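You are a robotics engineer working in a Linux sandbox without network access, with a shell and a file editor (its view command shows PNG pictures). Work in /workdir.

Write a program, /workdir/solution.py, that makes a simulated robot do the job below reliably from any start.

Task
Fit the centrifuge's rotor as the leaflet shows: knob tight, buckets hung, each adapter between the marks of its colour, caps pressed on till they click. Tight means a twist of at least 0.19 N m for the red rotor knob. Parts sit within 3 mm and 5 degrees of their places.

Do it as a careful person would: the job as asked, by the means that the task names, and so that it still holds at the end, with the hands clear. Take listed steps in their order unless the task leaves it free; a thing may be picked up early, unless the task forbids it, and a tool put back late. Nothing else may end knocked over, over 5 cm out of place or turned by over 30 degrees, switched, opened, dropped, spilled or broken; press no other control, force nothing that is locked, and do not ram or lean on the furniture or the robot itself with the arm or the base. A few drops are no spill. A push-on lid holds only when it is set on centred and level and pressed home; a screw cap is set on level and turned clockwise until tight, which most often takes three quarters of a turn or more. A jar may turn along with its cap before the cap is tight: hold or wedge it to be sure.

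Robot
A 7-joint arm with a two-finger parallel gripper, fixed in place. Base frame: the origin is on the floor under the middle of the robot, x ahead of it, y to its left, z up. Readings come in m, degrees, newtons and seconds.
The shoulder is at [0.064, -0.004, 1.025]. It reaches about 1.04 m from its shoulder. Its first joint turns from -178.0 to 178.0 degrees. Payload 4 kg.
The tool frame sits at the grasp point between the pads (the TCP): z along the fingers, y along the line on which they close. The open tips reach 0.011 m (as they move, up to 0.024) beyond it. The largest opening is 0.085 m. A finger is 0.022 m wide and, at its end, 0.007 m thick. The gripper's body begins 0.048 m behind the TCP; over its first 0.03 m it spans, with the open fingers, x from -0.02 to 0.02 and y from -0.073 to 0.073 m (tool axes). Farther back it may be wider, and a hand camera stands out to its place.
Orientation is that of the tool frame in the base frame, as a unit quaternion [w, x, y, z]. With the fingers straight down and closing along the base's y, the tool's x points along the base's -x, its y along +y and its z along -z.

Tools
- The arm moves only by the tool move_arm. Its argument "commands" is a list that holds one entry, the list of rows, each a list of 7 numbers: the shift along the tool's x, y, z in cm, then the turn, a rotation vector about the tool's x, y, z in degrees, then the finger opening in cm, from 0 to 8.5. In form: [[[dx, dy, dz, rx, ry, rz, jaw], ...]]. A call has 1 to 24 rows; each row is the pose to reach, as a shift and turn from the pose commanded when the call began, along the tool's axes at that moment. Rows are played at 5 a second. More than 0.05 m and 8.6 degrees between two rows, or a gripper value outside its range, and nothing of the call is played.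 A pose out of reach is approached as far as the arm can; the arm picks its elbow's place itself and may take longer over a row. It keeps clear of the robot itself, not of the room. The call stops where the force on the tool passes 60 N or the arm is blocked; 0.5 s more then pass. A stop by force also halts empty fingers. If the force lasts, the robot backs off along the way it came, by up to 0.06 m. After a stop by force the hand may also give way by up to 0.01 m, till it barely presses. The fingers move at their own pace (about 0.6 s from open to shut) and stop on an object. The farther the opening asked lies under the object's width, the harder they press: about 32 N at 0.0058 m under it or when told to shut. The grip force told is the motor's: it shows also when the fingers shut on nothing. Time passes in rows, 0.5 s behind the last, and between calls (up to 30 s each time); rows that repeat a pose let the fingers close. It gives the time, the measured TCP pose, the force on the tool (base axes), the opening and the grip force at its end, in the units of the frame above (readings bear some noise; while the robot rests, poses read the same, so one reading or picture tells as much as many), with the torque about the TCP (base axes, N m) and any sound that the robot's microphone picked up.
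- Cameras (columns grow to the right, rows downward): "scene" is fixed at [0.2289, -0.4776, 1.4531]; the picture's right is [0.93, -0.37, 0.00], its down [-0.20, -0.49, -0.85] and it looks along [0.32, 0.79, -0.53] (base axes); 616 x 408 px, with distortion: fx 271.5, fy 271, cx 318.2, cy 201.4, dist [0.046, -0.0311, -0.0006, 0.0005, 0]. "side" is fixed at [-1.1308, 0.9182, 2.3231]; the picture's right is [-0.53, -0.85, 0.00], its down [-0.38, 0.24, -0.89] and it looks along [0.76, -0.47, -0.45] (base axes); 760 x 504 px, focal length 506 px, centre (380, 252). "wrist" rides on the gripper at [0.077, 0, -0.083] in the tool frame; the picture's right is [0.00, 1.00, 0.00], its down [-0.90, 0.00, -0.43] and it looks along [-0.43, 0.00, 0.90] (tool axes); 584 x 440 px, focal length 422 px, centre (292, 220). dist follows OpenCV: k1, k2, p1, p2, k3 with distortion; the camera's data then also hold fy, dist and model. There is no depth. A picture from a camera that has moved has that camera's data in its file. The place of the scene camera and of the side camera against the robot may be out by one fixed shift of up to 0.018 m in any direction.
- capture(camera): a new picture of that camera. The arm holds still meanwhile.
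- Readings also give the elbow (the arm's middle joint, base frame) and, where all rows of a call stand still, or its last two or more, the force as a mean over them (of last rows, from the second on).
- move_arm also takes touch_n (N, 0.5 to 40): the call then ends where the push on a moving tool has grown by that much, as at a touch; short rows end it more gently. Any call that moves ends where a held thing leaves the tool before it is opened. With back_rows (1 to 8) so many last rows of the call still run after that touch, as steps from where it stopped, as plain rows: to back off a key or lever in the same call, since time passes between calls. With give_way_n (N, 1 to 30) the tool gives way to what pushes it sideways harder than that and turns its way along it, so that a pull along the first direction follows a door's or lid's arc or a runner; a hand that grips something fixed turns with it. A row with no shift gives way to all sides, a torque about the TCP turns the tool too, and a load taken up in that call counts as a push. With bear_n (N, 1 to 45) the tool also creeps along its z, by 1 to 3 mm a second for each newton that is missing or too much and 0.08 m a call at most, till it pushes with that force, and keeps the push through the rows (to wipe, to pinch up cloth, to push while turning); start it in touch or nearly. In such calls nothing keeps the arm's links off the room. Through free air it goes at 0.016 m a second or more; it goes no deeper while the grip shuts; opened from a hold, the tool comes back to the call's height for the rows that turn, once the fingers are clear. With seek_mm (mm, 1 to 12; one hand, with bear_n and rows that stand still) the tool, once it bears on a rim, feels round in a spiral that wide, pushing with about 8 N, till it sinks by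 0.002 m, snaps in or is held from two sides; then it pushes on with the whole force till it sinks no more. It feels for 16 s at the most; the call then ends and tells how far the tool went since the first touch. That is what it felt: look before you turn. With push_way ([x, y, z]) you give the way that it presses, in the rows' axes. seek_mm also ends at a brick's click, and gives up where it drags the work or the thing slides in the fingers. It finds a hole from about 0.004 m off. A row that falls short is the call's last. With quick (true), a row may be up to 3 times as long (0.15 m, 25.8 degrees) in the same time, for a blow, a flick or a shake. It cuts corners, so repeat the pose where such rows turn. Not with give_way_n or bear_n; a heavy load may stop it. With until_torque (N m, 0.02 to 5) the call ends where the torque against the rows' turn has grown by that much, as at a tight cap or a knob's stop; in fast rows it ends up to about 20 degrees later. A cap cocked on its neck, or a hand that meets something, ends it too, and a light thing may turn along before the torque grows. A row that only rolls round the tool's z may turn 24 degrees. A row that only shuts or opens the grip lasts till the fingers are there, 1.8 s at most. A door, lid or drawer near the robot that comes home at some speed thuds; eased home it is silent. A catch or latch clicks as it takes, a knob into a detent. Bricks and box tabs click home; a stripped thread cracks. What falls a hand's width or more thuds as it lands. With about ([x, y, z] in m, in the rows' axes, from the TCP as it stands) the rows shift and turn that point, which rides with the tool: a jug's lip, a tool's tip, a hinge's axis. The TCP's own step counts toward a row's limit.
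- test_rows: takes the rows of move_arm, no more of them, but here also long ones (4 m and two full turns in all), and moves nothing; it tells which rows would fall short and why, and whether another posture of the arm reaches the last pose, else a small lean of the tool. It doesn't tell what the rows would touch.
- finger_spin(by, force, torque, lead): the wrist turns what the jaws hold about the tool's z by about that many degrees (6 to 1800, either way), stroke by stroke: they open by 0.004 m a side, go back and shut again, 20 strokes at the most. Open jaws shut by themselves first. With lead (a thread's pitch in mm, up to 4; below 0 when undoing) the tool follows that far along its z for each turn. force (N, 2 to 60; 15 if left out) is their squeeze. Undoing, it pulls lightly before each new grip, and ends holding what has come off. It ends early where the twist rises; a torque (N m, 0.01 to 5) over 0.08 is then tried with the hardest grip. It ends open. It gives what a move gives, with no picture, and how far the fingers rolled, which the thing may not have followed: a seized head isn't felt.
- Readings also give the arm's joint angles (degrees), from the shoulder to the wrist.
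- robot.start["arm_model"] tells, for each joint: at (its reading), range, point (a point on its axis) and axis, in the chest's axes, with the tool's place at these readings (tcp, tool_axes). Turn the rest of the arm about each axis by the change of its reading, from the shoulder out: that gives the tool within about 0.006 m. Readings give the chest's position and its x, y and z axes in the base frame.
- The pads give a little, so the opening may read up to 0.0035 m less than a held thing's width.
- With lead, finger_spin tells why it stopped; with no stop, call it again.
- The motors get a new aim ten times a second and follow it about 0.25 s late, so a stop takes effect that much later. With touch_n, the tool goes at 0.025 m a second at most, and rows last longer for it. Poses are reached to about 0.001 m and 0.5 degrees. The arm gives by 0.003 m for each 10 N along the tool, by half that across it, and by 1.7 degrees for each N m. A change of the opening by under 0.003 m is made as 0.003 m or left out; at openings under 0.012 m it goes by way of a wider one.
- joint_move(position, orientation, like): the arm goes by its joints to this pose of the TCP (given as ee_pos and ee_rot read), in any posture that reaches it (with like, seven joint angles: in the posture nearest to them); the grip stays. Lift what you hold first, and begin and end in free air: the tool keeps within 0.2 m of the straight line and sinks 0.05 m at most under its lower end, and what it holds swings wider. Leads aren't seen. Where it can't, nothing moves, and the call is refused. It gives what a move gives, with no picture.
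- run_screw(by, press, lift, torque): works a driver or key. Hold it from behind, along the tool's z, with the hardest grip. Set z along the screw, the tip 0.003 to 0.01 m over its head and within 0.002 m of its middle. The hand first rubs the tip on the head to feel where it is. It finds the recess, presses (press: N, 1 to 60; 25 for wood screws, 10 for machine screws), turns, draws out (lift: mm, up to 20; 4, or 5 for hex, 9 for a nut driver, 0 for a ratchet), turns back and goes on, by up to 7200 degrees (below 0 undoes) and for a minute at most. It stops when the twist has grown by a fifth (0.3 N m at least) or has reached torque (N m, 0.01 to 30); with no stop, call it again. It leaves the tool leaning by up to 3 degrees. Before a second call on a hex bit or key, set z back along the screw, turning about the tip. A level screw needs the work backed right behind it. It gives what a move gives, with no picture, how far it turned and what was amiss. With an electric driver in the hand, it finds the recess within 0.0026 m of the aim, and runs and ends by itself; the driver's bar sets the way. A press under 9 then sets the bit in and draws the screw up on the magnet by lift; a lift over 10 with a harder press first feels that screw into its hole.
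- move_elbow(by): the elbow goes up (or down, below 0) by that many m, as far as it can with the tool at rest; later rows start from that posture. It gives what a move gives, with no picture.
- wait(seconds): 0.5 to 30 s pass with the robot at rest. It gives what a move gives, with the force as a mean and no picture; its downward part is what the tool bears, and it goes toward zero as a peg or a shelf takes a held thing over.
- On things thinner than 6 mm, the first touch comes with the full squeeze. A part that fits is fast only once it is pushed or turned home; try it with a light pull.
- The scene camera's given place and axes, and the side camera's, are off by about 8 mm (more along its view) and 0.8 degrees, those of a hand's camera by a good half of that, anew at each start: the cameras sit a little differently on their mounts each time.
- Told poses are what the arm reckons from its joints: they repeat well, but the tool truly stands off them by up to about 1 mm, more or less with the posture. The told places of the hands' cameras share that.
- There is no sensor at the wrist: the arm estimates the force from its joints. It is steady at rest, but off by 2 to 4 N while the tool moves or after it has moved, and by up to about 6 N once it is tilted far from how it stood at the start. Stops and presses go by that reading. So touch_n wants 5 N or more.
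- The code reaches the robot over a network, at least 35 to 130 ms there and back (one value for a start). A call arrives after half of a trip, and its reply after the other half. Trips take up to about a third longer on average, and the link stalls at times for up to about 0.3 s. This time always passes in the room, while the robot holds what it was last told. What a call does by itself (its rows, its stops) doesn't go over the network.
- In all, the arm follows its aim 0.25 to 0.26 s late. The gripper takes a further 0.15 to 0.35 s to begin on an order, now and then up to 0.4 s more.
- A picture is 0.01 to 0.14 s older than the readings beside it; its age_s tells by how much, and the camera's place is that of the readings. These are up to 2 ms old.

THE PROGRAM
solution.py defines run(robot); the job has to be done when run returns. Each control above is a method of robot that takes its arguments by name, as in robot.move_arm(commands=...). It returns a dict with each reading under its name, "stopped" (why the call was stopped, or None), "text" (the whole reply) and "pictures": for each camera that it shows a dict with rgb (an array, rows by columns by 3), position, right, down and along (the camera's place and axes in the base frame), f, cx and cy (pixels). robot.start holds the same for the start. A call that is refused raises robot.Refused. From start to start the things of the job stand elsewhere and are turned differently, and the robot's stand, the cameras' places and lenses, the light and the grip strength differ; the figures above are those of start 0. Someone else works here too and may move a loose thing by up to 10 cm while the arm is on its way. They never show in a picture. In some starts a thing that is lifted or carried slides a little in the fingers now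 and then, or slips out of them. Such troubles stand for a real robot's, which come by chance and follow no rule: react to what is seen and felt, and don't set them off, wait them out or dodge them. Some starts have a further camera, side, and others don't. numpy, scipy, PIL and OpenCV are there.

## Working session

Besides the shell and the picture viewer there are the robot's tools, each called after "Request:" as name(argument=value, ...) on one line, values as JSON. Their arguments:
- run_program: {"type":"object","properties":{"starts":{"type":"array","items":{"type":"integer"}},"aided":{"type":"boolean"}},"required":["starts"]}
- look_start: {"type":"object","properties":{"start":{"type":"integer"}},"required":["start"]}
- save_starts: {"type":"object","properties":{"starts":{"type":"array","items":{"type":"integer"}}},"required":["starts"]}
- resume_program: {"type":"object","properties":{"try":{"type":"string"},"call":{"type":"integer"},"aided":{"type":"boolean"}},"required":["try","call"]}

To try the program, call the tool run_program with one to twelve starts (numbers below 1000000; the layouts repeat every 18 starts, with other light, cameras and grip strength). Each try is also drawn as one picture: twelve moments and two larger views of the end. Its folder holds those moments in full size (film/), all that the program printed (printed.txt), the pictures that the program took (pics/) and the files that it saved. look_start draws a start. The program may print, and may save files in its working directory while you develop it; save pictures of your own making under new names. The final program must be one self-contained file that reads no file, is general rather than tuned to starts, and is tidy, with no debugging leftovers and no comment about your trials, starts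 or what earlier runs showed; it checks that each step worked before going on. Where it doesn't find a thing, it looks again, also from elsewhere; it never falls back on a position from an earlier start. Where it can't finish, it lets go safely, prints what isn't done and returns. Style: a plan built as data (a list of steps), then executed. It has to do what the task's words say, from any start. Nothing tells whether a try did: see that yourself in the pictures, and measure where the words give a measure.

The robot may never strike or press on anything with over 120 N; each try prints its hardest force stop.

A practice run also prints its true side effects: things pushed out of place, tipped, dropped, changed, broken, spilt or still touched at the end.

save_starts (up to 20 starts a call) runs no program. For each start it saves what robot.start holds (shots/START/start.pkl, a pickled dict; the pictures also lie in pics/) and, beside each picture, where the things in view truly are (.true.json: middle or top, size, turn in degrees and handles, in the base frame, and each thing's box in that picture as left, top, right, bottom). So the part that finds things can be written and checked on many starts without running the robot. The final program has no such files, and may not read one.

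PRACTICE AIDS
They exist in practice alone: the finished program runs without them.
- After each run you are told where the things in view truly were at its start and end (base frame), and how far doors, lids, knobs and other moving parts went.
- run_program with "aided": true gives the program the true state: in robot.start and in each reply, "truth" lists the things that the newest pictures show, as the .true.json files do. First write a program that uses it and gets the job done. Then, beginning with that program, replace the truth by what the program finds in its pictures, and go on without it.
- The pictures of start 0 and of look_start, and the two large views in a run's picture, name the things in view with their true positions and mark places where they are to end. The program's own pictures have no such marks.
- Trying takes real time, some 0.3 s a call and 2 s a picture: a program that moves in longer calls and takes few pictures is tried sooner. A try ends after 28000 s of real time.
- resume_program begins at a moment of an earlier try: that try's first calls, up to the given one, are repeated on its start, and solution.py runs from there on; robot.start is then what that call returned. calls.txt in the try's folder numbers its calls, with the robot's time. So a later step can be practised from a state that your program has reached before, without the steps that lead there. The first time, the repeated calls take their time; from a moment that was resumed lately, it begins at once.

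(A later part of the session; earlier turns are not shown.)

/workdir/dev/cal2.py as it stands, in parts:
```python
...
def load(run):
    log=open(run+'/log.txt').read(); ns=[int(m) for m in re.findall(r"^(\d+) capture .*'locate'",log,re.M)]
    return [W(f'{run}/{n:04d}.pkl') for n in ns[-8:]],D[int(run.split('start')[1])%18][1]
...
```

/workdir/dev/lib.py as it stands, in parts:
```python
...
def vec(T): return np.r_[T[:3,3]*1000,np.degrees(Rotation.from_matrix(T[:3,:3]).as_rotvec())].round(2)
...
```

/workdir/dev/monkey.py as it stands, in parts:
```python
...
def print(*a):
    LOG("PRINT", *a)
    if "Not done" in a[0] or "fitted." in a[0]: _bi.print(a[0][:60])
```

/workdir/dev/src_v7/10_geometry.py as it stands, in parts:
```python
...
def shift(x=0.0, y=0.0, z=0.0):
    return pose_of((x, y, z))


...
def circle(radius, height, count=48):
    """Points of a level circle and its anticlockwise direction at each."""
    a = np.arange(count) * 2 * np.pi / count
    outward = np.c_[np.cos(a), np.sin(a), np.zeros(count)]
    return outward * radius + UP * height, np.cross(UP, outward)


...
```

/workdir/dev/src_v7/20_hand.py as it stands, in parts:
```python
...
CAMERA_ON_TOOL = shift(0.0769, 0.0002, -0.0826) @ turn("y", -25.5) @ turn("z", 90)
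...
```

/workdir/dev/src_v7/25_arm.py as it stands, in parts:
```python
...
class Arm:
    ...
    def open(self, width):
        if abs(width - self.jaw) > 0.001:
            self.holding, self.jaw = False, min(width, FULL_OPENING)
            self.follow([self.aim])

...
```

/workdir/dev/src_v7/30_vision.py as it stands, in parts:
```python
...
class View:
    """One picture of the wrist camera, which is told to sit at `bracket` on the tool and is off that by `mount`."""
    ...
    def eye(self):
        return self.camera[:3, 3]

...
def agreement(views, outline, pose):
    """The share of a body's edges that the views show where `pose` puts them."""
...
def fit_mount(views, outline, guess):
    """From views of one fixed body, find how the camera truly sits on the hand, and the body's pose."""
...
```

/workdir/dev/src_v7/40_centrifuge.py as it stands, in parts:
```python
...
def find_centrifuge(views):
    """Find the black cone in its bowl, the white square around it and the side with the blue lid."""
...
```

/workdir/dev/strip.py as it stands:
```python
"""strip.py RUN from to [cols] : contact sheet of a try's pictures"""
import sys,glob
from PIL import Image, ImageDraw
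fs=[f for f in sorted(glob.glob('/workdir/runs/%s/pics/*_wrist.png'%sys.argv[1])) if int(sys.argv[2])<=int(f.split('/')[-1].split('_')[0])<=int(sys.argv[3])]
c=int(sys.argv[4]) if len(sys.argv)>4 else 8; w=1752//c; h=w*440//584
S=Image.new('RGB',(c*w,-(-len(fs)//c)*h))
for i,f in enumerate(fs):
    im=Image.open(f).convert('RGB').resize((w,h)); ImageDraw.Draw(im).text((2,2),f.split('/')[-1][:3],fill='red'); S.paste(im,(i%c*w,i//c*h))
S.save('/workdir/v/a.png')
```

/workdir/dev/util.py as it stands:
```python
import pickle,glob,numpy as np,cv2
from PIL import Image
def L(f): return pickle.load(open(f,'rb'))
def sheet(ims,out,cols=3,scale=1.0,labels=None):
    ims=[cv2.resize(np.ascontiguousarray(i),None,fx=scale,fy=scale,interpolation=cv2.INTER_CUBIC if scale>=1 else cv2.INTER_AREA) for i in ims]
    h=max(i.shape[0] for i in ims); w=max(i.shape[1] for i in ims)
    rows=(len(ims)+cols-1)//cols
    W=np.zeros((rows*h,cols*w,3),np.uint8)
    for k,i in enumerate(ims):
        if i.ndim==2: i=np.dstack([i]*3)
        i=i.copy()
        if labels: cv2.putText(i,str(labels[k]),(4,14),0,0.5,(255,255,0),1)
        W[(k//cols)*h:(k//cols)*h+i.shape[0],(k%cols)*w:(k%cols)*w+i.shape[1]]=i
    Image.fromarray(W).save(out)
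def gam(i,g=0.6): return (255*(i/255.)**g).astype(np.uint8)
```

Request:
run_program(starts=[127,128,129,130,131,132,133,134,135,136,137,138])

```text
start 127: the program ran to its end; ended at 887 s after 473 calls; force stops 0; side effects: none; picture: runs/036_start127/film.png
truly, at the start (base frame, m): rotor middle [0.232, 0.474, 0.755], turned -34.0 degrees; rotor bucket middle [0.507, 0.113, 0.778], turned 76.0 degrees; yellow tube adapter middle [0.392, 0.605, 0.783], turned -60.0 degrees; rotor bucket middle [0.567, 0.044, 0.778], turned -48.0 degrees; blue tube adapter middle [0.356, 0.551, 0.783], turned -107.0 degrees; rotor bucket middle [0.581, 0.186, 0.778], turned -53.0 degrees; yellow tube adapter middle [0.22, 0.682, 0.783], turned -73.0 degrees; rotor bucket middle [0.623, 0.105, 0.778], turned -54.0 degrees; blue tube adapter middle [0.145, 0.629, 0.783], turned -43.0 degrees; red rotor knob middle [0.081, 0.575, 0.75], turned -58.0 degrees; green bucket cap middle [0.69, 0.174, 0.753], turned -83.0 degrees; green bucket cap middle [0.661, -0.015, 0.753], turned -62.0 degrees; green bucket cap middle [0.749, 0.101, 0.753], turned -16.0 degrees; swing-out centrifuge lid middle [0.581, 0.47, 1.038], turned to 115.0 degrees (shut 0.0, open 115.0)
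truly, at the end (base frame, m): rotor middle [0.444, 0.343, 0.847], turned -47.0 degrees; rotor bucket middle [0.398, 0.301, 0.828], turned -137.0 degrees; rotor bucket middle [0.403, 0.389, 0.828], turned -45.0 degrees; rotor bucket middle [0.489, 0.386, 0.828], turned -136.0 degrees; rotor bucket middle [0.486, 0.296, 0.828], turned -48.0 degrees; red rotor knob middle [0.444, 0.343, 0.872], turned -115.0 degrees; green bucket cap middle [0.398, 0.301, 0.873], turned -128.0 degrees; green bucket cap middle [0.403, 0.389, 0.873], turned -61.0 degrees; green bucket cap middle [0.486, 0.296, 0.873], turned -23.0 degrees; green bucket cap middle [0.489, 0.386, 0.873], turned -136.0 degrees; swing-out centrifuge lid middle [0.581, 0.47, 1.038], turned to 115.0 degrees (shut 0.0, open 115.0)
truly, parts that move: swing-out centrifuge lid turns from 0 (shut) to 115 (open) degrees: 115 at the start, 115 to 115 on the way, 115 at the end
The knob resists with about 0.56 N m.
The rotor is fitted.

start 128: the program ran to its end; ended at 945 s after 474 calls; force stops 0; side effects: none; picture: runs/036_start128/film.png
truly, at the start (base frame, m): rotor middle [0.28, 0.507, 0.755], turned 33.0 degrees; rotor bucket middle [0.544, 0.125, 0.778], turned -11.0 degrees; yellow tube adapter middle [0.421, 0.536, 0.783], turned -26.0 degrees; rotor bucket middle [0.589, 0.038, 0.778], turned -50.0 degrees; blue tube adapter middle [0.387, 0.599, 0.783], turned -39.0 degrees; rotor bucket middle [0.608, 0.2, 0.778], turned -39.0 degrees; yellow tube adapter middle [0.317, 0.648, 0.783], turned -43.0 degrees; rotor bucket middle [0.659, 0.097, 0.778], turned -152.0 degrees; blue tube adapter middle [0.215, 0.655, 0.783], turned -74.0 degrees; red rotor knob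 middle [0.113, 0.552, 0.75], turned -142.0 degrees; green bucket cap middle [0.721, 0.258, 0.753], turned -145.0 degrees; green bucket cap middle [0.731, 0.163, 0.753], turned -73.0 degrees; green bucket cap middle [0.68, -0.053, 0.753], turned -27.0 degrees; green bucket cap middle [0.767, 0.053, 0.753], turned -24.0 degrees; swing-out centrifuge lid middle [0.646, 0.472, 1.038], turned to 115.0 degrees (shut 0.0, open 115.0)
truly, at the end (base frame, m): rotor middle [0.505, 0.349, 0.847], turned -49.0 degrees; rotor bucket middle [0.552, 0.39, 0.828], turned -138.0 degrees; rotor bucket middle [0.458, 0.31, 0.828], turned 42.0 degrees; rotor bucket middle [0.545, 0.303, 0.828], turned 131.0 degrees; rotor bucket middle [0.463, 0.397, 0.828], turned -49.0 degrees; red rotor knob middle [0.505, 0.349, 0.872], turned 179.0 degrees; green bucket cap middle [0.545, 0.303, 0.873], turned -126.0 degrees; green bucket cap middle [0.552, 0.39, 0.873], turned 167.0 degrees; green bucket cap middle [0.458, 0.31, 0.873], turned 14.0 degrees; green bucket cap middle [0.463, 0.397, 0.873], turned 17.0 degrees; swing-out centrifuge lid middle [0.646, 0.472, 1.038], turned to 115.0 degrees (shut 0.0, open 115.0)
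truly, parts that move: swing-out centrifuge lid turns from 0 (shut) to 115 (open) degrees: 115 at the start, 115 to 115 on the way, 115 at the end
set the knob on the stud: the knob is no longer seen where it was
The knob resists with about 0.39 N m.
The rotor is fitted.

start 129: the program ran to its end; ended at 922 s after 481 calls; force stops 0; side effects: none; picture: runs/036_start129/film.png
truly, at the start (base frame, m): rotor middle [0.3, 0.433, 0.755], turned 142.0 degrees; rotor bucket middle [0.565, 0.058, 0.778], turned 87.0 degrees; yellow tube adapter middle [0.435, 0.492, 0.783], turned -59.0 degrees; rotor bucket middle [0.614, -0.022, 0.778], turned -58.0 degrees; blue tube adapter middle [0.394, 0.544, 0.783], turned 134.0 degrees; rotor bucket middle [0.643, 0.119, 0.778], turned 123.0 degrees; yellow tube adapter middle [0.345, 0.651, 0.783], turned -58.0 degrees; rotor bucket middle [0.689, 0.06, 0.778], turned -43.0 degrees; blue tube adapter middle [0.234, 0.561, 0.783], turned -54.0 degrees; red rotor knob middle [0.129, 0.486, 0.75], turned 94.0 degrees; green bucket cap middle [0.71, 0.175, 0.753], turned 8.0 degrees; green bucket cap middle [0.817, 0.117, 0.753], turned -53.0 degrees; green bucket cap middle [0.655, -0.114, 0.753], turned -58.0 degrees; green bucket cap middle [0.778, -0.03, 0.753], turned -76.0 degrees; swing-out centrifuge lid middle [0.648, 0.406, 1.038], turned to 115.0 degrees (shut 0.0, open 115.0)
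truly, at the end (base frame, m): rotor middle [0.506, 0.284, 0.847], turned 131.0 degrees; rotor bucket middle [0.46, 0.243, 0.828], turned -138.0 degrees; rotor bucket middle [0.552, 0.326, 0.828], turned -139.0 degrees; rotor bucket middle [0.465, 0.33, 0.828], turned 130.0 degrees; rotor bucket middle [0.546, 0.236, 0.828], turned -49.0 degrees; red rotor knob middle [0.506, 0.284, 0.872], turned 54.0 degrees; green bucket cap middle [0.546, 0.236, 0.873], turned 48.0 degrees; green bucket cap middle [0.465, 0.33, 0.873], turned -54.0 degrees; green bucket cap middle [0.46, 0.243, 0.873], turned -19.0 degrees; green bucket cap middle [0.552, 0.326, 0.873], turned 163.0 degrees; swing-out centrifuge lid middle [0.648, 0.406, 1.038], turned to 115.0 degrees (shut 0.0, open 115.0)
truly, parts that move: swing-out centrifuge lid turns from 0 (shut) to 115 (open) degrees: 115 at the start, 115 to 115 on the way, 115 at the end
The knob resists with about 0.61 N m.
The rotor is fitted.

start 130: the program ran to its end; ended at 922 s after 464 calls; force stops 0; side effects: none; picture: runs/036_start130/film.png
truly, at the start (base frame, m): rotor middle [0.168, 0.458, 0.755], turned -38.0 degrees; rotor bucket middle [0.455, 0.141, 0.778], turned 98.0 degrees; yellow tube adapter middle [0.33, 0.594, 0.783], turned -71.0 degrees; rotor bucket middle [0.552, 0.069, 0.778], turned 49.0 degrees; blue tube adapter middle [0.231, 0.586, 0.783], turned -43.0 degrees; rotor bucket middle [0.538, 0.194, 0.778], turned -59.0 degrees; yellow tube adapter middle [0.178, 0.632, 0.783], turned -5.0 degrees; rotor bucket middle [0.602, 0.13, 0.778], turned -46.0 degrees; blue tube adapter middle [0.083, 0.606, 0.783], turned -160.0 degrees; red rotor knob middle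 [0.039, 0.519, 0.75], turned -66.0 degrees; green bucket cap middle [0.612, 0.283, 0.753], turned -37.0 degrees; green bucket cap middle [0.692, 0.195, 0.753], turned -51.0 degrees; green bucket cap middle [0.589, -0.022, 0.753], turned -43.0 degrees; green bucket cap middle [0.724, 0.105, 0.753], turned -34.0 degrees
truly, at the end (base frame, m): rotor middle [0.391, 0.343, 0.847], turned -41.0 degrees; rotor bucket middle [0.351, 0.296, 0.828], turned -130.0 degrees; rotor bucket middle [0.433, 0.39, 0.828], turned -131.0 degrees; rotor bucket middle [0.345, 0.385, 0.828], turned -42.0 degrees; rotor bucket middle [0.439, 0.303, 0.828], turned -40.0 degrees; red rotor knob middle [0.391, 0.343, 0.872], turned -117.0 degrees; green bucket cap middle [0.345, 0.385, 0.873], turned 23.0 degrees; green bucket cap middle [0.439, 0.303, 0.873], turned -51.0 degrees; green bucket cap middle [0.351, 0.296, 0.873], turned -3.0 degrees; green bucket cap middle [0.433, 0.39, 0.873], turned -154.0 degrees; swing-out centrifuge lid middle [0.513, 0.486, 1.038], turned to 115.0 degrees (shut 0.0, open 115.0)
truly, parts that move: swing-out centrifuge lid turns from 0 (shut) to 115 (open) degrees: 115 at the start, 115 to 115 on the way, 115 at the end
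The knob resists with about 0.47 N m.
The rotor is fitted.

start 131: the program ran to its end; ended at 987 s after 510 calls; force stops 0; side effects: none; picture: runs/036_start131/film.png
truly, at the start (base frame, m): rotor middle [0.229, 0.437, 0.755], turned 35.0 degrees; rotor bucket middle [0.472, 0.044, 0.778], turned -57.0 degrees; yellow tube adapter middle [0.524, 0.529, 0.783], turned -89.0 degrees; rotor bucket middle [0.536, -0.026, 0.778], turned -50.0 degrees; blue tube adapter middle [0.373, 0.643, 0.783], turned 55.0 degrees; rotor bucket middle [0.548, 0.141, 0.778], turned -61.0 degrees; yellow tube adapter middle [0.275, 0.679, 0.783], turned -46.0 degrees; rotor bucket middle [0.605, 0.061, 0.778], turned -18.0 degrees; blue tube adapter middle [0.161, 0.614, 0.783], turned -76.0 degrees; red rotor knob middle [0.095, 0.535, 0.75], turned -74.0 degrees; green bucket cap middle [0.685, 0.252, 0.753], turned 34.0 degrees; green bucket cap middle [0.69, 0.124, 0.753], turned -40.0 degrees; green bucket cap middle [0.622, -0.059, 0.753], turned -42.0 degrees; green bucket cap middle [0.766, 0.035, 0.753], turned -46.0 degrees; swing-out centrifuge lid middle [0.587, 0.429, 1.038], turned to 115.0 degrees (shut 0.0, open 115.0)
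truly, at the end (base frame, m): rotor middle [0.444, 0.308, 0.847], turned -50.0 degrees; rotor bucket middle [0.397, 0.269, 0.828], turned 41.0 degrees; rotor bucket middle [0.483, 0.259, 0.828], turned -51.0 degrees; rotor bucket middle [0.404, 0.355, 0.828], turned -49.0 degrees; rotor bucket middle [0.492, 0.347, 0.828], turned -141.0 degrees; red rotor knob middle [0.444, 0.308, 0.872], turned -115.0 degrees; green bucket cap middle [0.483, 0.259, 0.873], turned 74.0 degrees; green bucket cap middle [0.492, 0.347, 0.873], turned -160.0 degrees; green bucket cap middle [0.397, 0.269, 0.873], turned -2.0 degrees; green bucket cap middle [0.404, 0.355, 0.873], turned -6.0 degrees; swing-out centrifuge lid middle [0.587, 0.429, 1.038], turned to 115.0 degrees (shut 0.0, open 115.0)
truly, parts that move: swing-out centrifuge lid turns from 0 (shut) to 115 (open) degrees: 115 at the start, 10.8 to 115 on the way, 115 at the end
The knob resists with about 0.57 N m.
The rotor is fitted.

start 132: the program ran to its end; ended at 969 s after 495 calls; force stops 0; side effects: none; picture: runs/036_start132/film.png
truly, at the start (base frame, m): rotor middle [0.287, 0.456, 0.755], turned -24.0 degrees; rotor bucket middle [0.555, 0.107, 0.778], turned -35.0 degrees; yellow tube adapter middle [0.402, 0.54, 0.783], turned -46.0 degrees; rotor bucket middle [0.608, 0.054, 0.778], turned -45.0 degrees; blue tube adapter middle [0.356, 0.573, 0.783], turned -39.0 degrees; rotor bucket middle [0.613, 0.225, 0.778], turned -170.0 degrees; yellow tube adapter middle [0.231, 0.68, 0.783], turned 107.0 degrees; rotor bucket middle [0.671, 0.121, 0.778], turned -55.0 degrees; blue tube adapter middle [0.199, 0.607, 0.783], turned -116.0 degrees; red rotor knob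 middle [0.132, 0.506, 0.75], turned -52.0 degrees; green bucket cap middle [0.758, 0.327, 0.753], turned -73.0 degrees; green bucket cap middle [0.808, 0.182, 0.753], turned -73.0 degrees; green bucket cap middle [0.734, -0.008, 0.753], turned 136.0 degrees; green bucket cap middle [0.775, 0.081, 0.753], turned 66.0 degrees; swing-out centrifuge lid middle [0.626, 0.484, 1.038], turned to 115.0 degrees (shut 0.0, open 115.0)
truly, at the end (base frame, m): rotor middle [0.498, 0.347, 0.847], turned -43.0 degrees; rotor bucket middle [0.456, 0.301, 0.828], turned 48.0 degrees; yellow tube adapter middle [0.451, 0.388, 0.837], turned -107.0 degrees; rotor bucket middle [0.539, 0.393, 0.828], turned -133.0 degrees; blue tube adapter middle [0.539, 0.394, 0.837], turned 120.0 degrees; rotor bucket middle [0.543, 0.306, 0.828], turned -43.0 degrees; yellow tube adapter middle [0.543, 0.306, 0.837], turned 66.0 degrees; rotor bucket middle [0.452, 0.388, 0.828], turned -42.0 degrees; blue tube adapter middle [0.455, 0.301, 0.837], turned -156.0 degrees; red rotor knob middle [0.498, 0.347, 0.872], turned -86.0 degrees; green bucket cap middle [0.456, 0.301, 0.873], turned 106.0 degrees; green bucket cap middle [0.543, 0.306, 0.873], turned -73.0 degrees; green bucket cap middle [0.452, 0.388, 0.873], turned 156.0 degrees; green bucket cap middle [0.539, 0.393, 0.873], turned -54.0 degrees; swing-out centrifuge lid middle [0.626, 0.484, 1.038], turned to 115.0 degrees (shut 0.0, open 115.0)
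truly, parts that move: swing-out centrifuge lid turns from 0 (shut) to 115 (open) degrees: 115 at the start, 115 to 115 on the way, 115 at the end
set the rotor on the spindle: the rotor is no longer seen where it was
The knob resists with about 0.53 N m.
The rotor is fitted.

start 133: the program ran to its end; ended at 992 s after 504 calls; force stops 0; side effects: none; picture: runs/036_start133/film.png
truly, at the start (base frame, m): rotor middle [0.233, 0.425, 0.755], turned -64.0 degrees; rotor bucket middle [0.473, 0.008, 0.778], turned -50.0 degrees; yellow tube adapter middle [0.377, 0.497, 0.783], turned -77.0 degrees; rotor bucket middle [0.53, -0.035, 0.778], turned -50.0 degrees; blue tube adapter middle [0.339, 0.571, 0.783], turned -72.0 degrees; rotor bucket middle [0.535, 0.075, 0.778], turned -69.0 degrees; yellow tube adapter middle [0.281, 0.63, 0.783], turned -138.0 degrees; rotor bucket middle [0.622, 0.04, 0.778], turned -64.0 degrees; blue tube adapter middle [0.15, 0.595, 0.783], turned -69.0 degrees; red rotor knob middle [0.06, 0.508, 0.75], turned -52.0 degrees; green bucket cap middle [0.685, 0.24, 0.753], turned -66.0 degrees; green bucket cap middle [0.586, 0.186, 0.753], turned -62.0 degrees; green bucket cap middle [0.592, -0.094, 0.753], turned 154.0 degrees; green bucket cap middle [0.716, -0.054, 0.753], turned -39.0 degrees; swing-out centrifuge lid middle [0.583, 0.392, 1.038], turned to 115.0 degrees (shut 0.0, open 115.0)
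truly, at the end (base frame, m): rotor middle [0.439, 0.272, 0.847], turned -50.0 degrees; rotor bucket middle [0.487, 0.31, 0.828], turned -140.0 degrees; rotor bucket middle [0.39, 0.233, 0.828], turned 40.0 degrees; rotor bucket middle [0.478, 0.224, 0.828], turned -49.0 degrees; rotor bucket middle [0.398, 0.319, 0.828], turned -49.0 degrees; red rotor knob middle [0.438, 0.272, 0.872], turned -111.0 degrees; green bucket cap middle [0.478, 0.224, 0.873], turned -46.0 degrees; green bucket cap middle [0.39, 0.233, 0.873], turned -2.0 degrees; green bucket cap middle [0.398, 0.319, 0.873], turned -126.0 degrees; green bucket cap middle [0.487, 0.31, 0.873], turned -159.0 degrees; swing-out centrifuge lid middle [0.583, 0.392, 1.038], turned to 115.0 degrees (shut 0.0, open 115.0)
truly, parts that move: swing-out centrifuge lid turns from 0 (shut) to 115 (open) degrees: 115 at the start, 115 to 115 on the way, 115 at the end
The knob resists with about 0.56 N m.
hang bucket 2: the bucket is no longer seen where it was
The rotor is fitted.

start 134: the program ran to its end; ended at 1053 s after 544 calls; force stops 0; side effects: none; picture: runs/036_start134/film.png
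truly, at the start (base frame, m): rotor middle [0.205, 0.504, 0.755], turned -47.0 degrees; rotor bucket middle [0.476, 0.16, 0.778], turned -53.0 degrees; yellow tube adapter middle [0.347, 0.577, 0.783], turned -58.0 degrees; rotor bucket middle [0.565, 0.076, 0.778], turned -46.0 degrees; blue tube adapter middle [0.42, 0.646, 0.783], turned -56.0 degrees; rotor bucket middle [0.538, 0.217, 0.778], turned -39.0 degrees; yellow tube adapter middle [0.248, 0.728, 0.783], turned -57.0 degrees; rotor bucket middle [0.604, 0.152, 0.778], turned -43.0 degrees; blue tube adapter middle [0.125, 0.614, 0.783], turned 151.0 degrees; red rotor knob middle [0.023, 0.532, 0.75], turned -38.0 degrees; green bucket cap middle [0.623, 0.252, 0.753], turned -51.0 degrees; green bucket cap middle [0.7, 0.358, 0.753], turned 26.0 degrees; green bucket cap middle [0.626, -0.011, 0.753], turned -59.0 degrees; green bucket cap middle [0.72, 0.212, 0.753], turned -25.0 degrees; swing-out centrifuge lid middle [0.561, 0.49, 1.038], turned to 115.0 degrees (shut 0.0, open 115.0)
truly, at the end (base frame, m): rotor middle [0.429, 0.357, 0.847], turned -45.0 degrees; rotor bucket middle [0.472, 0.401, 0.828], turned -135.0 degrees; yellow tube adapter middle [0.473, 0.313, 0.837], turned -118.0 degrees; rotor bucket middle [0.385, 0.315, 0.828], turned 45.0 degrees; blue tube adapter middle [0.472, 0.4, 0.837], turned -78.0 degrees; rotor bucket middle [0.473, 0.313, 0.828], turned 135.0 degrees; yellow tube adapter middle [0.386, 0.401, 0.837], turned -76.0 degrees; rotor bucket middle [0.386, 0.4, 0.828], turned -44.0 degrees; blue tube adapter middle [0.385, 0.314, 0.837], turned 29.0 degrees; red rotor knob middle [0.429, 0.357, 0.872], turned -113.0 degrees; green bucket cap middle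 [0.473, 0.313, 0.873], turned -11.0 degrees; green bucket cap middle [0.386, 0.4, 0.873], turned 166.0 degrees; green bucket cap middle [0.385, 0.315, 0.873], turned -17.0 degrees; green bucket cap middle [0.472, 0.401, 0.873], turned 149.0 degrees; swing-out centrifuge lid middle [0.561, 0.49, 1.038], turned to 115.0 degrees (shut 0.0, open 115.0)
truly, parts that move: swing-out centrifuge lid turns from 0 (shut) to 115 (open) degrees: 115 at the start, 115 to 115 on the way, 115 at the end
The knob resists with about 0.62 N m.
put blue adapter 1 between the blue marks: the part slipped out of the fingers
set cap 4 on: the cap is no longer seen where it was
The rotor is fitted.

start 135: the program ran to its end; ended at 923 s after 477 calls; force stops 0; side effects: none; picture: runs/036_start135/film.png
truly, at the start (base frame, m): rotor middle [0.242, 0.416, 0.755], turned -70.0 degrees; rotor bucket middle [0.461, 0.051, 0.778], turned -7.0 degrees; yellow tube adapter middle [0.398, 0.497, 0.783], turned -61.0 degrees; rotor bucket middle [0.539, -0.026, 0.778], turned -50.0 degrees; blue tube adapter middle [0.368, 0.571, 0.783], turned -149.0 degrees; rotor bucket middle [0.56, 0.128, 0.778], turned -27.0 degrees; yellow tube adapter middle [0.247, 0.643, 0.783], turned -59.0 degrees; rotor bucket middle [0.629, 0.042, 0.778], turned -57.0 degrees; blue tube adapter middle [0.192, 0.615, 0.783], turned -41.0 degrees; red rotor knob middle [0.13, 0.537, 0.75], turned -20.0 degrees; green bucket cap middle [0.698, 0.246, 0.753], turned -45.0 degrees; green bucket cap middle [0.724, 0.083, 0.753], turned -46.0 degrees; green bucket cap middle [0.59, -0.11, 0.753], turned -36.0 degrees; green bucket cap middle [0.708, -0.064, 0.753], turned 20.0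 degrees; swing-out centrifuge lid middle [0.598, 0.392, 1.038], turned to 115.0 degrees (shut 0.0, open 115.0)
truly, at the end (base frame, m): rotor middle [0.452, 0.275, 0.847], turned -52.0 degrees; rotor bucket middle [0.501, 0.313, 0.828], turned -141.0 degrees; rotor bucket middle [0.402, 0.238, 0.828], turned 39.0 degrees; rotor bucket middle [0.489, 0.225, 0.828], turned 128.0 degrees; rotor bucket middle [0.415, 0.324, 0.828], turned -51.0 degrees; red rotor knob middle [0.452, 0.275, 0.872], turned -62.0 degrees; green bucket cap middle [0.415, 0.324, 0.873], turned 56.0 degrees; green bucket cap middle [0.501, 0.313, 0.873], turned 134.0 degrees; green bucket cap middle [0.402, 0.238, 0.873], turned 3.0 degrees; green bucket cap middle [0.489, 0.225, 0.873], turned 59.0 degrees; swing-out centrifuge lid middle [0.598, 0.392, 1.038], turned to 115.0 degrees (shut 0.0, open 115.0)
truly, parts that move: swing-out centrifuge lid turns from 0 (shut) to 115 (open) degrees: 115 at the start, 115 to 115 on the way, 115 at the end
set the rotor on the spindle: the rotor is no longer seen where it was
The knob resists with about 0.52 N m.
The rotor is fitted.

start 136: the program ran to its end; ended at 124 s after 54 calls; force stops 0; side effects: none; picture: runs/036_start136/film.png
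truly, at the start (base frame, m): rotor middle [0.29, 0.34, 0.755], turned -48.0 degrees; rotor bucket middle [0.556, 0.021, 0.778], turned -49.0 degrees; yellow tube adapter middle [0.431, 0.477, 0.783], turned -56.0 degrees; rotor bucket middle [0.593, -0.046, 0.778], turned -64.0 degrees; blue tube adapter middle [0.372, 0.509, 0.783], turned -27.0 degrees; rotor bucket middle [0.602, 0.103, 0.778], turned -44.0 degrees; yellow tube adapter middle [0.449, 0.554, 0.783], turned -61.0 degrees; rotor bucket middle [0.656, 0.052, 0.778], turned -59.0 degrees; blue tube adapter middle [0.235, 0.486, 0.783], turned -36.0 degrees; red rotor knob middle [0.138, 0.486, 0.75], turned -44.0 degrees; green bucket cap middle [0.759, 0.269, 0.753], turned 37.0 degrees; green bucket cap middle [0.773, 0.111, 0.753], turned -70.0 degrees; green bucket cap middle [0.679, -0.086, 0.753], turned -65.0 degrees; green bucket cap middle [0.822, 0.024, 0.753], turned -65.0 degrees; swing-out centrifuge lid middle [0.636, 0.367, 1.038], turned to 115.0 degrees (shut 0.0, open 115.0)
truly, at the end (base frame, m): rotor middle [0.29, 0.34, 0.755], turned -48.0 degrees; rotor bucket middle [0.556, 0.021, 0.778], turned -49.0 degrees; yellow tube adapter middle [0.431, 0.477, 0.783], turned -56.0 degrees; rotor bucket middle [0.593, -0.046, 0.778], turned -64.0 degrees; blue tube adapter middle [0.372, 0.509, 0.783], turned -27.0 degrees; rotor bucket middle [0.602, 0.103, 0.778], turned -44.0 degrees; yellow tube adapter middle [0.449, 0.554, 0.783], turned -61.0 degrees; rotor bucket middle [0.656, 0.052, 0.778], turned -59.0 degrees; blue tube adapter middle [0.235, 0.486, 0.783], turned -36.0 degrees; red rotor knob middle [0.138, 0.486, 0.75], turned -44.0 degrees; green bucket cap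 middle [0.759, 0.269, 0.753], turned 37.0 degrees; green bucket cap middle [0.773, 0.111, 0.753], turned -70.0 degrees; green bucket cap middle [0.679, -0.086, 0.753], turned -65.0 degrees; green bucket cap middle [0.822, 0.024, 0.753], turned -65.0 degrees; swing-out centrifuge lid middle [0.636, 0.367, 1.038], turned to 115.0 degrees (shut 0.0, open 115.0)
truly, parts that move: swing-out centrifuge lid turns from 0 (shut) to 115 (open) degrees: 115 at the start, 115 to 115 on the way, 115 at the end
find the centrifuge: the views of the spindle do not agree
find the centrifuge: the views of the spindle do not agree
find the centrifuge: the views of the spindle do not agree
Not done: find the centrifuge; find the parts; set the rotor on the spindle; set the knob on the stud; tighten the knob; hang bucket 1; hang bucket 2; hang bucket 3; hang bucket 4; put blue adapter 1 between the blue marks; put blue adapter 2 between the blue marks; put yellow adapter 1 between the yellow marks; put yellow adapter 2 between the yellow marks; set cap 1 on; set cap 2 on; set cap 3 on; set cap 4 on; press cap 1 till it clicks; press cap 2 till it clicks; press cap 3 till it clicks; press cap 4 till it clicks; check that every part sits in its place

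start 137: the program ran to its end; ended at 1007 s after 519 calls; force stops 0; side effects: none; picture: runs/036_start137/film.png
truly, at the start (base frame, m): rotor middle [0.203, 0.458, 0.755], turned -35.0 degrees; rotor bucket middle [0.476, 0.175, 0.778], turned -57.0 degrees; rotor bucket middle [0.562, 0.138, 0.778], turned -47.0 degrees; blue tube adapter middle [0.264, 0.577, 0.783], turned -3.0 degrees; rotor bucket middle [0.531, 0.249, 0.778], turned -20.0 degrees; yellow tube adapter middle [0.171, 0.678, 0.783], turned -39.0 degrees; rotor bucket middle [0.632, 0.226, 0.778], turned -43.0 degrees; blue tube adapter middle [0.119, 0.639, 0.783], turned -15.0 degrees; red rotor knob middle [0.06, 0.515, 0.75], turned 82.0 degrees; green bucket cap middle [0.701, 0.413, 0.753], turned -33.0 degrees; green bucket cap middle [0.747, 0.317, 0.753], turned -113.0 degrees; green bucket cap middle [0.663, 0.018, 0.753], turned -48.0 degrees; green bucket cap middle [0.714, 0.183, 0.753], turned -24.0 degrees; swing-out centrifuge lid middle [0.555, 0.533, 1.038], turned to 115.0 degrees (shut 0.0, open 115.0)
truly, at the end (base frame, m): rotor middle [0.437, 0.388, 0.847], turned -40.0 degrees; rotor bucket middle [0.397, 0.34, 0.828], turned 50.0 degrees; rotor bucket middle [0.391, 0.428, 0.828], turned -40.0 degrees; rotor bucket middle [0.477, 0.435, 0.828], turned -131.0 degrees; rotor bucket middle [0.485, 0.346, 0.828], turned -40.0 degrees; red rotor knob middle [0.437, 0.388, 0.872], turned 33.0 degrees; green bucket cap middle [0.391, 0.428, 0.873], turned -33.0 degrees; green bucket cap middle [0.485, 0.346, 0.873], turned -94.0 degrees; green bucket cap middle [0.397, 0.34, 0.873], turned -8.0 degrees; green bucket cap middle [0.477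, 0.435, 0.873], turned -144.0 degrees; swing-out centrifuge lid middle [0.555, 0.533, 1.038], turned to 115.0 degrees (shut 0.0, open 115.0)
truly, parts that move: swing-out centrifuge lid turns from 0 (shut) to 115 (open) degrees: 115 at the start, 10.8 to 115 on the way, 115 at the end
The knob resists with about 0.59 N m.
The rotor is fitted.

start 138: the program ran to its end; ended at 1152 s after 590 calls; force stops 0; side effects: none; picture: runs/036_start138/film.png
truly, at the start (base frame, m): rotor middle [0.287, 0.429, 0.755], turned -30.0 degrees; rotor bucket middle [0.567, 0.101, 0.778], turned -26.0 degrees; yellow tube adapter middle [0.421, 0.589, 0.783], turned -17.0 degrees; rotor bucket middle [0.673, 0.052, 0.778], turned -28.0 degrees; blue tube adapter middle [0.359, 0.557, 0.783], turned -149.0 degrees; rotor bucket middle [0.644, 0.183, 0.778], turned -33.0 degrees; yellow tube adapter middle [0.368, 0.641, 0.783], turned -29.0 degrees; rotor bucket middle [0.726, 0.127, 0.778], turned -10.0 degrees; blue tube adapter middle [0.259, 0.617, 0.783], turned 57.0 degrees; red rotor knob middle [0.113, 0.505, 0.75], turned -21.0 degrees; green bucket cap middle [0.771, 0.37, 0.753], turned -23.0 degrees; green bucket cap middle [0.712, 0.235, 0.753], turned -42.0 degrees; green bucket cap middle [0.73, -0.042, 0.753], turned -60.0 degrees; green bucket cap middle [0.804, 0.189, 0.753], turned -33.0 degrees; swing-out centrifuge lid middle [0.647, 0.474, 1.038], turned to 115.0 degrees (shut 0.0, open 115.0)
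truly, at the end (base frame, m): rotor middle [0.526, 0.331, 0.847], turned -40.0 degrees; rotor bucket middle [0.485, 0.285, 0.828], turned 50.0 degrees; yellow tube adapter middle [0.479, 0.372, 0.837], turned 35.0 degrees; rotor bucket middle [0.48, 0.372, 0.828], turned -41.0 degrees; blue tube adapter middle [0.567, 0.379, 0.837], turned 51.0 degrees; rotor bucket middle [0.573, 0.291, 0.828], turned -40.0 degrees; yellow tube adapter middle [0.573, 0.29, 0.837], turned -69.0 degrees; rotor bucket middle [0.567, 0.378, 0.828], turned -131.0 degrees; red rotor knob middle [0.525, 0.331, 0.872], turned -71.0 degrees; green bucket cap middle [0.485, 0.285, 0.873], turned 177.0 degrees; green bucket cap middle [0.567, 0.378, 0.873], turned -122.0 degrees; green bucket cap middle [0.48, 0.372, 0.873], turned -40.0 degrees; green bucket cap middle [0.573, 0.291, 0.873], turned -13.0 degrees; swing-out centrifuge lid middle [0.647, 0.474, 1.038], turned to 115.0 degrees (shut 0.0, open 115.0)
truly, parts that move: swing-out centrifuge lid turns from 0 (shut) to 115 (open) degrees: 115 at the start, 115 to 115 on the way, 115 at the end
The knob resists with about 0.49 N m.
hang bucket 3: the bucket is no longer seen where it was
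put yellow adapter 1 between the yellow marks: the part slipped out of the fingers
The rotor is fitted.
```

```bash
cd /workdir && cat runs/036_start136/calls.txt | awk '{printf "%s | ", $0} END{print ""}' && python dev/strip.py 036_start136 0 200 6
```

```text
1 7.3 s joint_move | 2 7.4 s capture | 3 11.0 s joint_move | 4 11.0 s capture | 5 15.5 s joint_move | 6 20.0 s joint_move | 7 20.0 s capture | 8 22.2 s joint_move | 9 22.2 s capture | 10 28.2 s joint_move | 11 28.3 s capture | 12 32.9 s joint_move | 13 32.9 s capture | 14 34.9 s joint_move | 15 35.0 s capture | 16 39.5 s joint_move | 17 44.0 s joint_move | 18 44.0 s capture | 19 47.5 s joint_move | 20 47.5 s capture | 21 51.1 s joint_move | 22 51.2 s capture | 23 55.7 s joint_move | 24 60.2 s joint_move | 25 60.2 s capture | 26 62.4 s joint_move | 27 62.4 s capture | 28 68.4 s joint_move | 29 68.4 s capture | 30 73.0 s joint_move | 31 73.1 s capture | 32 75.1 s joint_move | 33 75.1 s capture | 34 79.7 s joint_move | 35 84.1 s joint_move | 36 84.2 s capture | 37 87.6 s joint_move | 38 87.7 s capture | 39 91.3 s joint_move | 40 91.3 s capture | 41 95.9 s joint_move | 42 100.3 s joint_move | 43 100.4 s capture | 44 102.5 s joint_move | 45 102.5 s capture | 46 108.5 s joint_move | 47 108.6 s capture | 48 113.2 s joint_move | 49 113.2 s capture | 50 115.2 s joint_move | 51 115.3 s capture | 52 119.8 s joint_move | 53 124.3 s joint_move | 54 124.3 s capture | 
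```

View /workdir/v/a.png

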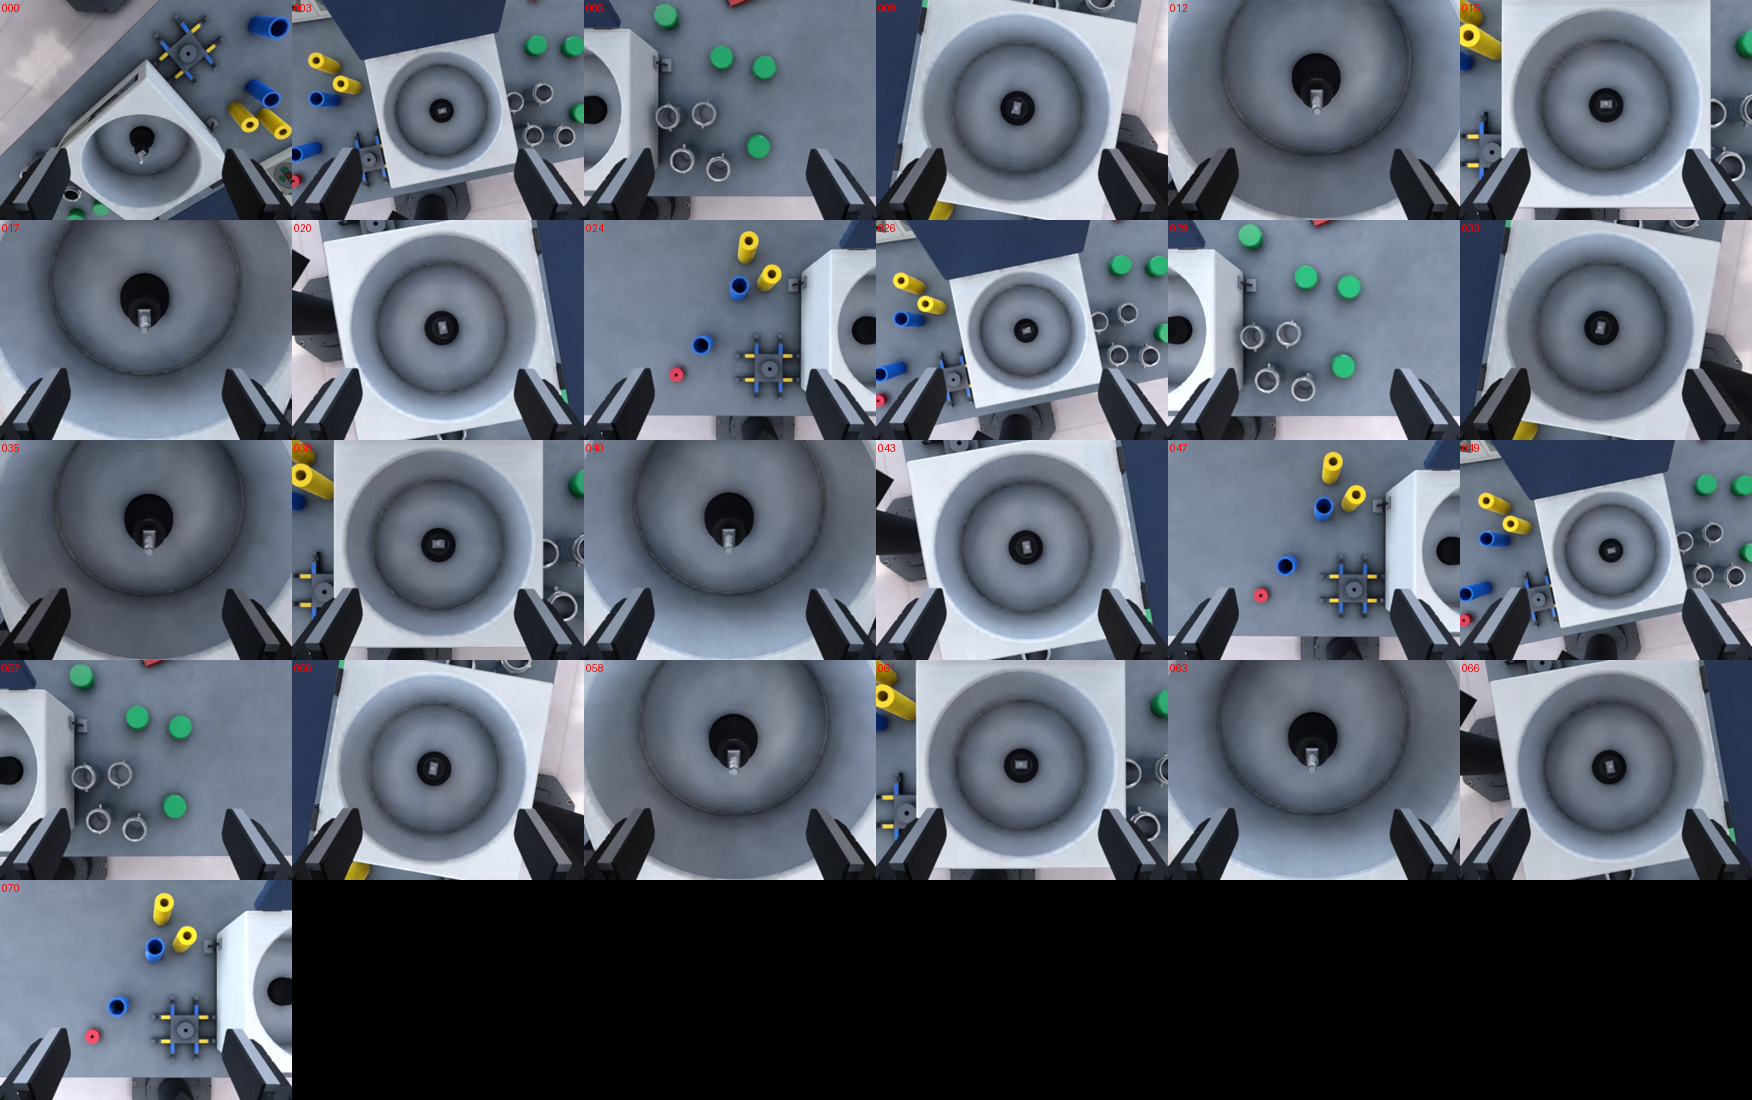

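```bash
cd /workdir && cat > dev/loc.py <<'E'
"""loc.py RUNGLOB... : replay the mount fit on the first eight pictures of each try"""
import sys; sys.path.insert(0,'/workdir/dev')
from lib import *
import json,os,time
def PV(f):
    d=json.load(open(f[:-4]+'.json')); d['rgb']=cv2.imread(f)[...,::-1].copy()
    v=View(d,0.0853,CAMERA_ON_TOOL,np.eye(4)); v.d=d; v.name=f.split('/')[-1][:3]; return v
def views_of(d,r=0):
    fs=sorted(glob.glob(d+'/pics/*_wrist.png'))[1:]
    return [PV(f) for f in fs[8*r:8*r+8]]
if __name__=='__main__':
  for g in sys.argv[1:]:
    for d in sorted(glob.glob('/workdir/runs/'+g)):
      for r in range(3 if d.endswith('036_start136') else 1):
        vs=views_of(d,r); c=find_centrifuge(vs[:1])
        if c is None: print(d,'none'); continue
        for off in (np.zeros(3),*circle(0.015,0,4)[0]):
            m,p=fit_mount(vs,spindle_outline,c@shift(*off)); a=np.array([agreement([v],spindle_outline,p) for v in vs])
            print(d.split('/')[-1],'mount',vec(m).round(1),'z',round(p[2,3]*1000,1),'off',vec(inv(c)@p)[:3].round(),a.round(2),flush=True)
            if a.min()>0.38: break
E
OMP_NUM_THREADS=1 python dev/loc.py 036_start136; OMP_NUM_THREADS=1 python dev/loc.py '035*' '034*'
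```

```text
036_start136 mount [-0.9  1.5 -0.4 -0.   0.1 -0.2] z 741.0 off [-2.  1.  1.] [0.96 0.59 0.96 0.67 0.95 0.69 0.95 0.19]
036_start136 mount [-0.9  1.5 -0.4 -0.   0.1 -0.2] z 741.0 off [-1.  1.  1.] [0.94 0.59 0.95 0.68 0.95 0.69 0.97 0.19]
036_start136 mount [-0.8  1.5 -0.4 -0.   0.1 -0.2] z 741.0 off [-2.  1.  1.] [0.94 0.59 0.95 0.68 0.95 0.7  0.96 0.19]
036_start136 mount [-0.9  1.4 -0.4 -0.   0.1 -0.2] z 741.0 off [-2.  1.  1.] [0.95 0.59 0.97 0.68 0.95 0.69 0.96 0.19]
036_start136 mount [-0.9  1.4 -0.4 -0.   0.1 -0.2] z 741.0 off [-1.  1.  1.] [0.95 0.59 0.97 0.68 0.95 0.7  0.97 0.2 ]
036_start136 mount [-0.7  1.2 -0.3 -0.1  0.  -0.1] z 740.9 off [-2.  1.  1.] [0.95 0.54 0.95 0.75 0.97 0.74 0.97 0.24]
036_start136 mount [-0.7  1.3 -0.3 -0.1  0.  -0.1] z 741.0 off [-2.  1.  1.] [0.96 0.57 0.95 0.75 0.96 0.74 0.97 0.24]
036_start136 mount [-0.7  1.3 -0.3 -0.1  0.  -0.1] z 741.0 off [-2.  1.  1.] [0.96 0.57 0.95 0.75 0.97 0.74 0.96 0.26]
036_start136 mount [-0.7  1.3 -0.3 -0.1  0.  -0.1] z 741.0 off [-2.  1.  1.] [0.94 0.57 0.95 0.76 0.96 0.74 0.97 0.24]
036_start136 mount [-0.8  1.3 -0.3 -0.1  0.1 -0.1] z 740.9 off [-2.  1.  1.] [0.96 0.57 0.95 0.76 0.97 0.74 0.97 0.24]
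036_start136 mount [-0.8  1.4 -0.3 -0.1  0.1 -0.1] z 741.0 off [-2.  1.  1.] [0.94 0.57 0.95 0.65 0.94 0.65 0.97 0.26]
036_start136 mount [-0.8  1.3 -0.3 -0.1  0.1 -0.2] z 741.0 off [-2.  1.  1.] [0.93 0.54 0.95 0.64 0.94 0.65 0.97 0.28]
036_start136 mount [-0.8  1.3 -0.2 -0.1  0.1 -0.1] z 740.9 off [-2.  1.  1.] [0.93 0.57 0.97 0.64 0.94 0.65 0.97 0.28]
036_start136 mount [-0.8  1.3 -0.2 -0.1  0.1 -0.1] z 740.9 off [-2.  1.  1.] [0.93 0.54 0.94 0.64 0.94 0.65 0.97 0.37]
036_start136 mount [-0.9  1.4 -0.3 -0.1  0.1 -0.2] z 740.9 off [-2.  1.  1.] [0.93 0.57 0.96 0.66 0.95 0.64 0.97 0.24]
035_start115 mount [ 2.2  1.2 -3.9 -0.3  0.4  0.2] z 740.0 off [-5. -5.  4.] [0.98 0.54 0.97 0.74 0.95 0.7  0.97 0.57]
035_start116 mount [  1.4  -1.6 -10.2  -0.5  -0.2   0. ] z 739.0 off [-4.  1. 10.] [0.88 0.54 0.99 0.74 1.   0.74 0.97 0.54]
035_start117 mount [ 4.5  3.2  7.1  0.7 -0.1  0.5] z 740.6 off [ 3. -3. -7.] [0.91 0.57 0.93 0.62 0.98 0.68 0.95 0.57]
035_start118 mount [ 0.5  2.1 11.4 -0.1 -0.3  0.2] z 741.3 off [ -2.   4. -11.] [0.96 0.54 0.95 0.74 0.99 0.73 0.97 0.54]
035_start119 mount [-2.3  2.2  6.6  1.1 -0.3  0.2] z 741.0 off [10.  0. -5.] [0.85 0.59 0.96 0.72 0.99 0.7  0.99 0.56]
035_start120 mount [-0.2  2.2 -9.2  0.1 -0.2  0.2] z 739.6 off [-0.  2. 10.] [0.97 0.54 0.97 0.74 0.98 0.74 0.99 0.54]
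035_start121 mount [-1.9  4.7  6.3 -0.2 -0.3  0.1] z 739.9 off [-5.  6. -6.] [0.96 0.57 0.97 0.69 0.92 0.71 0.94 0.56]
035_start122 mount [ 1.2 -2.1 -2.7 -0.3  0.1 -0.6] z 740.1 off [-1. -2.  3.] [0.94 0.54 0.86 0.73 0.94 0.72 1.   0.54]
035_start123 mount [ 1.5  4.4 -1.9  0.1  0.2  0. ] z 740.7 off [-5. -3.  1.] [0.92 0.57 0.86 0.62 0.94 0.61 0.92 0.57]
035_start124 mount [ 4.3  4.8  1.2 -0.7  0.2  0.5] z 739.5 off [-14.  -4.  -2.] [0.99 0.56 0.97 0.74 0.97 0.78 0.93 0.56]
035_start125 mount [-2.7  0.9  0.7  0.2  0.   0.8] z 740.6 off [ 1.  3. -1.] [0.95 0.56 0.95 0.74 0.98 0.73 0.94 0.54]
035_start126 mount [ 0.1 -0.4 -4.9 -0.2 -0.2  0.3] z 740.2 off [-2.  3.  5.] [0.98 0.54 0.98 0.73 0.98 0.75 0.99 0.56]
034_start103 mount [ 0.4 -1.6 -8.5 -0.5 -0.   1.1] z 739.0 off [-2. -0.  8.] [0.96 0.56 0.97 0.71 0.93 0.74 0.94 0.57]
034_start104 mount [ 2.2  4.1  0.4 -0.   0.4 -0.1] z 739.8 off [-6. -5. -1.] [0.95 0.56 0.95 0.71 0.94 0.73 0.92 0.54]
034_start105 mount [ 5.7  3.3 -2.3 -0.5  0.3 -0.1] z 739.2 off [-10.  -6.   1.] [0.88 0.56 0.98 0.72 0.92 0.72 0.91 0.56]
034_start106 mount [ 3.  -1.2  0.2  0.2  0.2 -0.2] z 740.3 off [ 3. -5.  0.] [0.96 0.57 0.95 0.73 0.98 0.72 0.96 0.54]
034_start107 mount [8.9 1.  3.2 0.4 0.  0.1] z 739.3 off [  1. -10.  -3.] [0.93 0.56 0.96 0.74 0.95 0.7  0.97 0.54]
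034_start108 mount [-4.7 -3.7  5.7 -0.4 -0.2  0.2] z 740.9 off [ 1.  8. -6.] [0.93 0.59 0.95 0.72 0.95 0.64 0.93 0.56]
034_start109 mount [-0.7  3.7  0.1 -0.2  0.4 -0. ] z 740.9 off [-7. -3. -1.] [0.97 0.56 0.97 0.75 0.98 0.75 0.96 0.56]
034_start110 mount [ 1.5  4.6  3.6 -0.1  0.1 -0.2] z 739.6 off [-6. -1. -4.] [0.93 0.54 0.93 0.73 0.91 0.74 0.92 0.57]
034_start111 mount [-4.6  2.1 -2.4  0.1 -0.  -0.2] z 740.1 off [-0.  5.  3.] [0.99 0.54 0.98 0.72 0.98 0.72 0.97 0.54]
034_start112 mount [ 2.   0.4 -0.2  0.1  0.1  0.1] z 738.8 off [-0. -4.  0.] [0.87 0.56 0.93 0.76 0.98 0.73 0.94 0.  ]
034_start112 mount [ 2.1  0.4 -0.2  0.1  0.1  0.2] z 738.8 off [-0. -4.  0.] [0.88 0.56 0.94 0.76 0.98 0.74 0.94 0.  ]
034_start112 mount [ 2.1  0.4 -0.2  0.1  0.1  0.2] z 738.8 off [-0. -4.  0.] [0.88 0.56 0.93 0.76 0.98 0.73 0.94 0.  ]
034_start112 mount [ 2.1  0.4 -0.2  0.1  0.1  0.1] z 738.8 off [-0. -4.  0.] [0.88 0.57 0.94 0.76 0.98 0.73 0.94 0.  ]
034_start112 mount [ 2.1  0.4 -0.2  0.1  0.1  0.2] z 738.8 off [-0. -4.  0.] [0.88 0.56 0.94 0.76 0.98 0.74 0.94 0.  ]
034_start113 mount [-1.2  2.7 -7.1 -0.3  0.  -0. ] z 740.4 off [-6.  2.  7.] [0.99 0.56 0.98 0.7  0.99 0.74 0.97 0.54]
034_start114 mount [-3.2  3.2  4.3  0.1  0.1  0.1] z 740.2 off [-1.  2. -4.] [0.92 0.56 0.96 0.72 0.96 0.72 0.93 0.54]
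```

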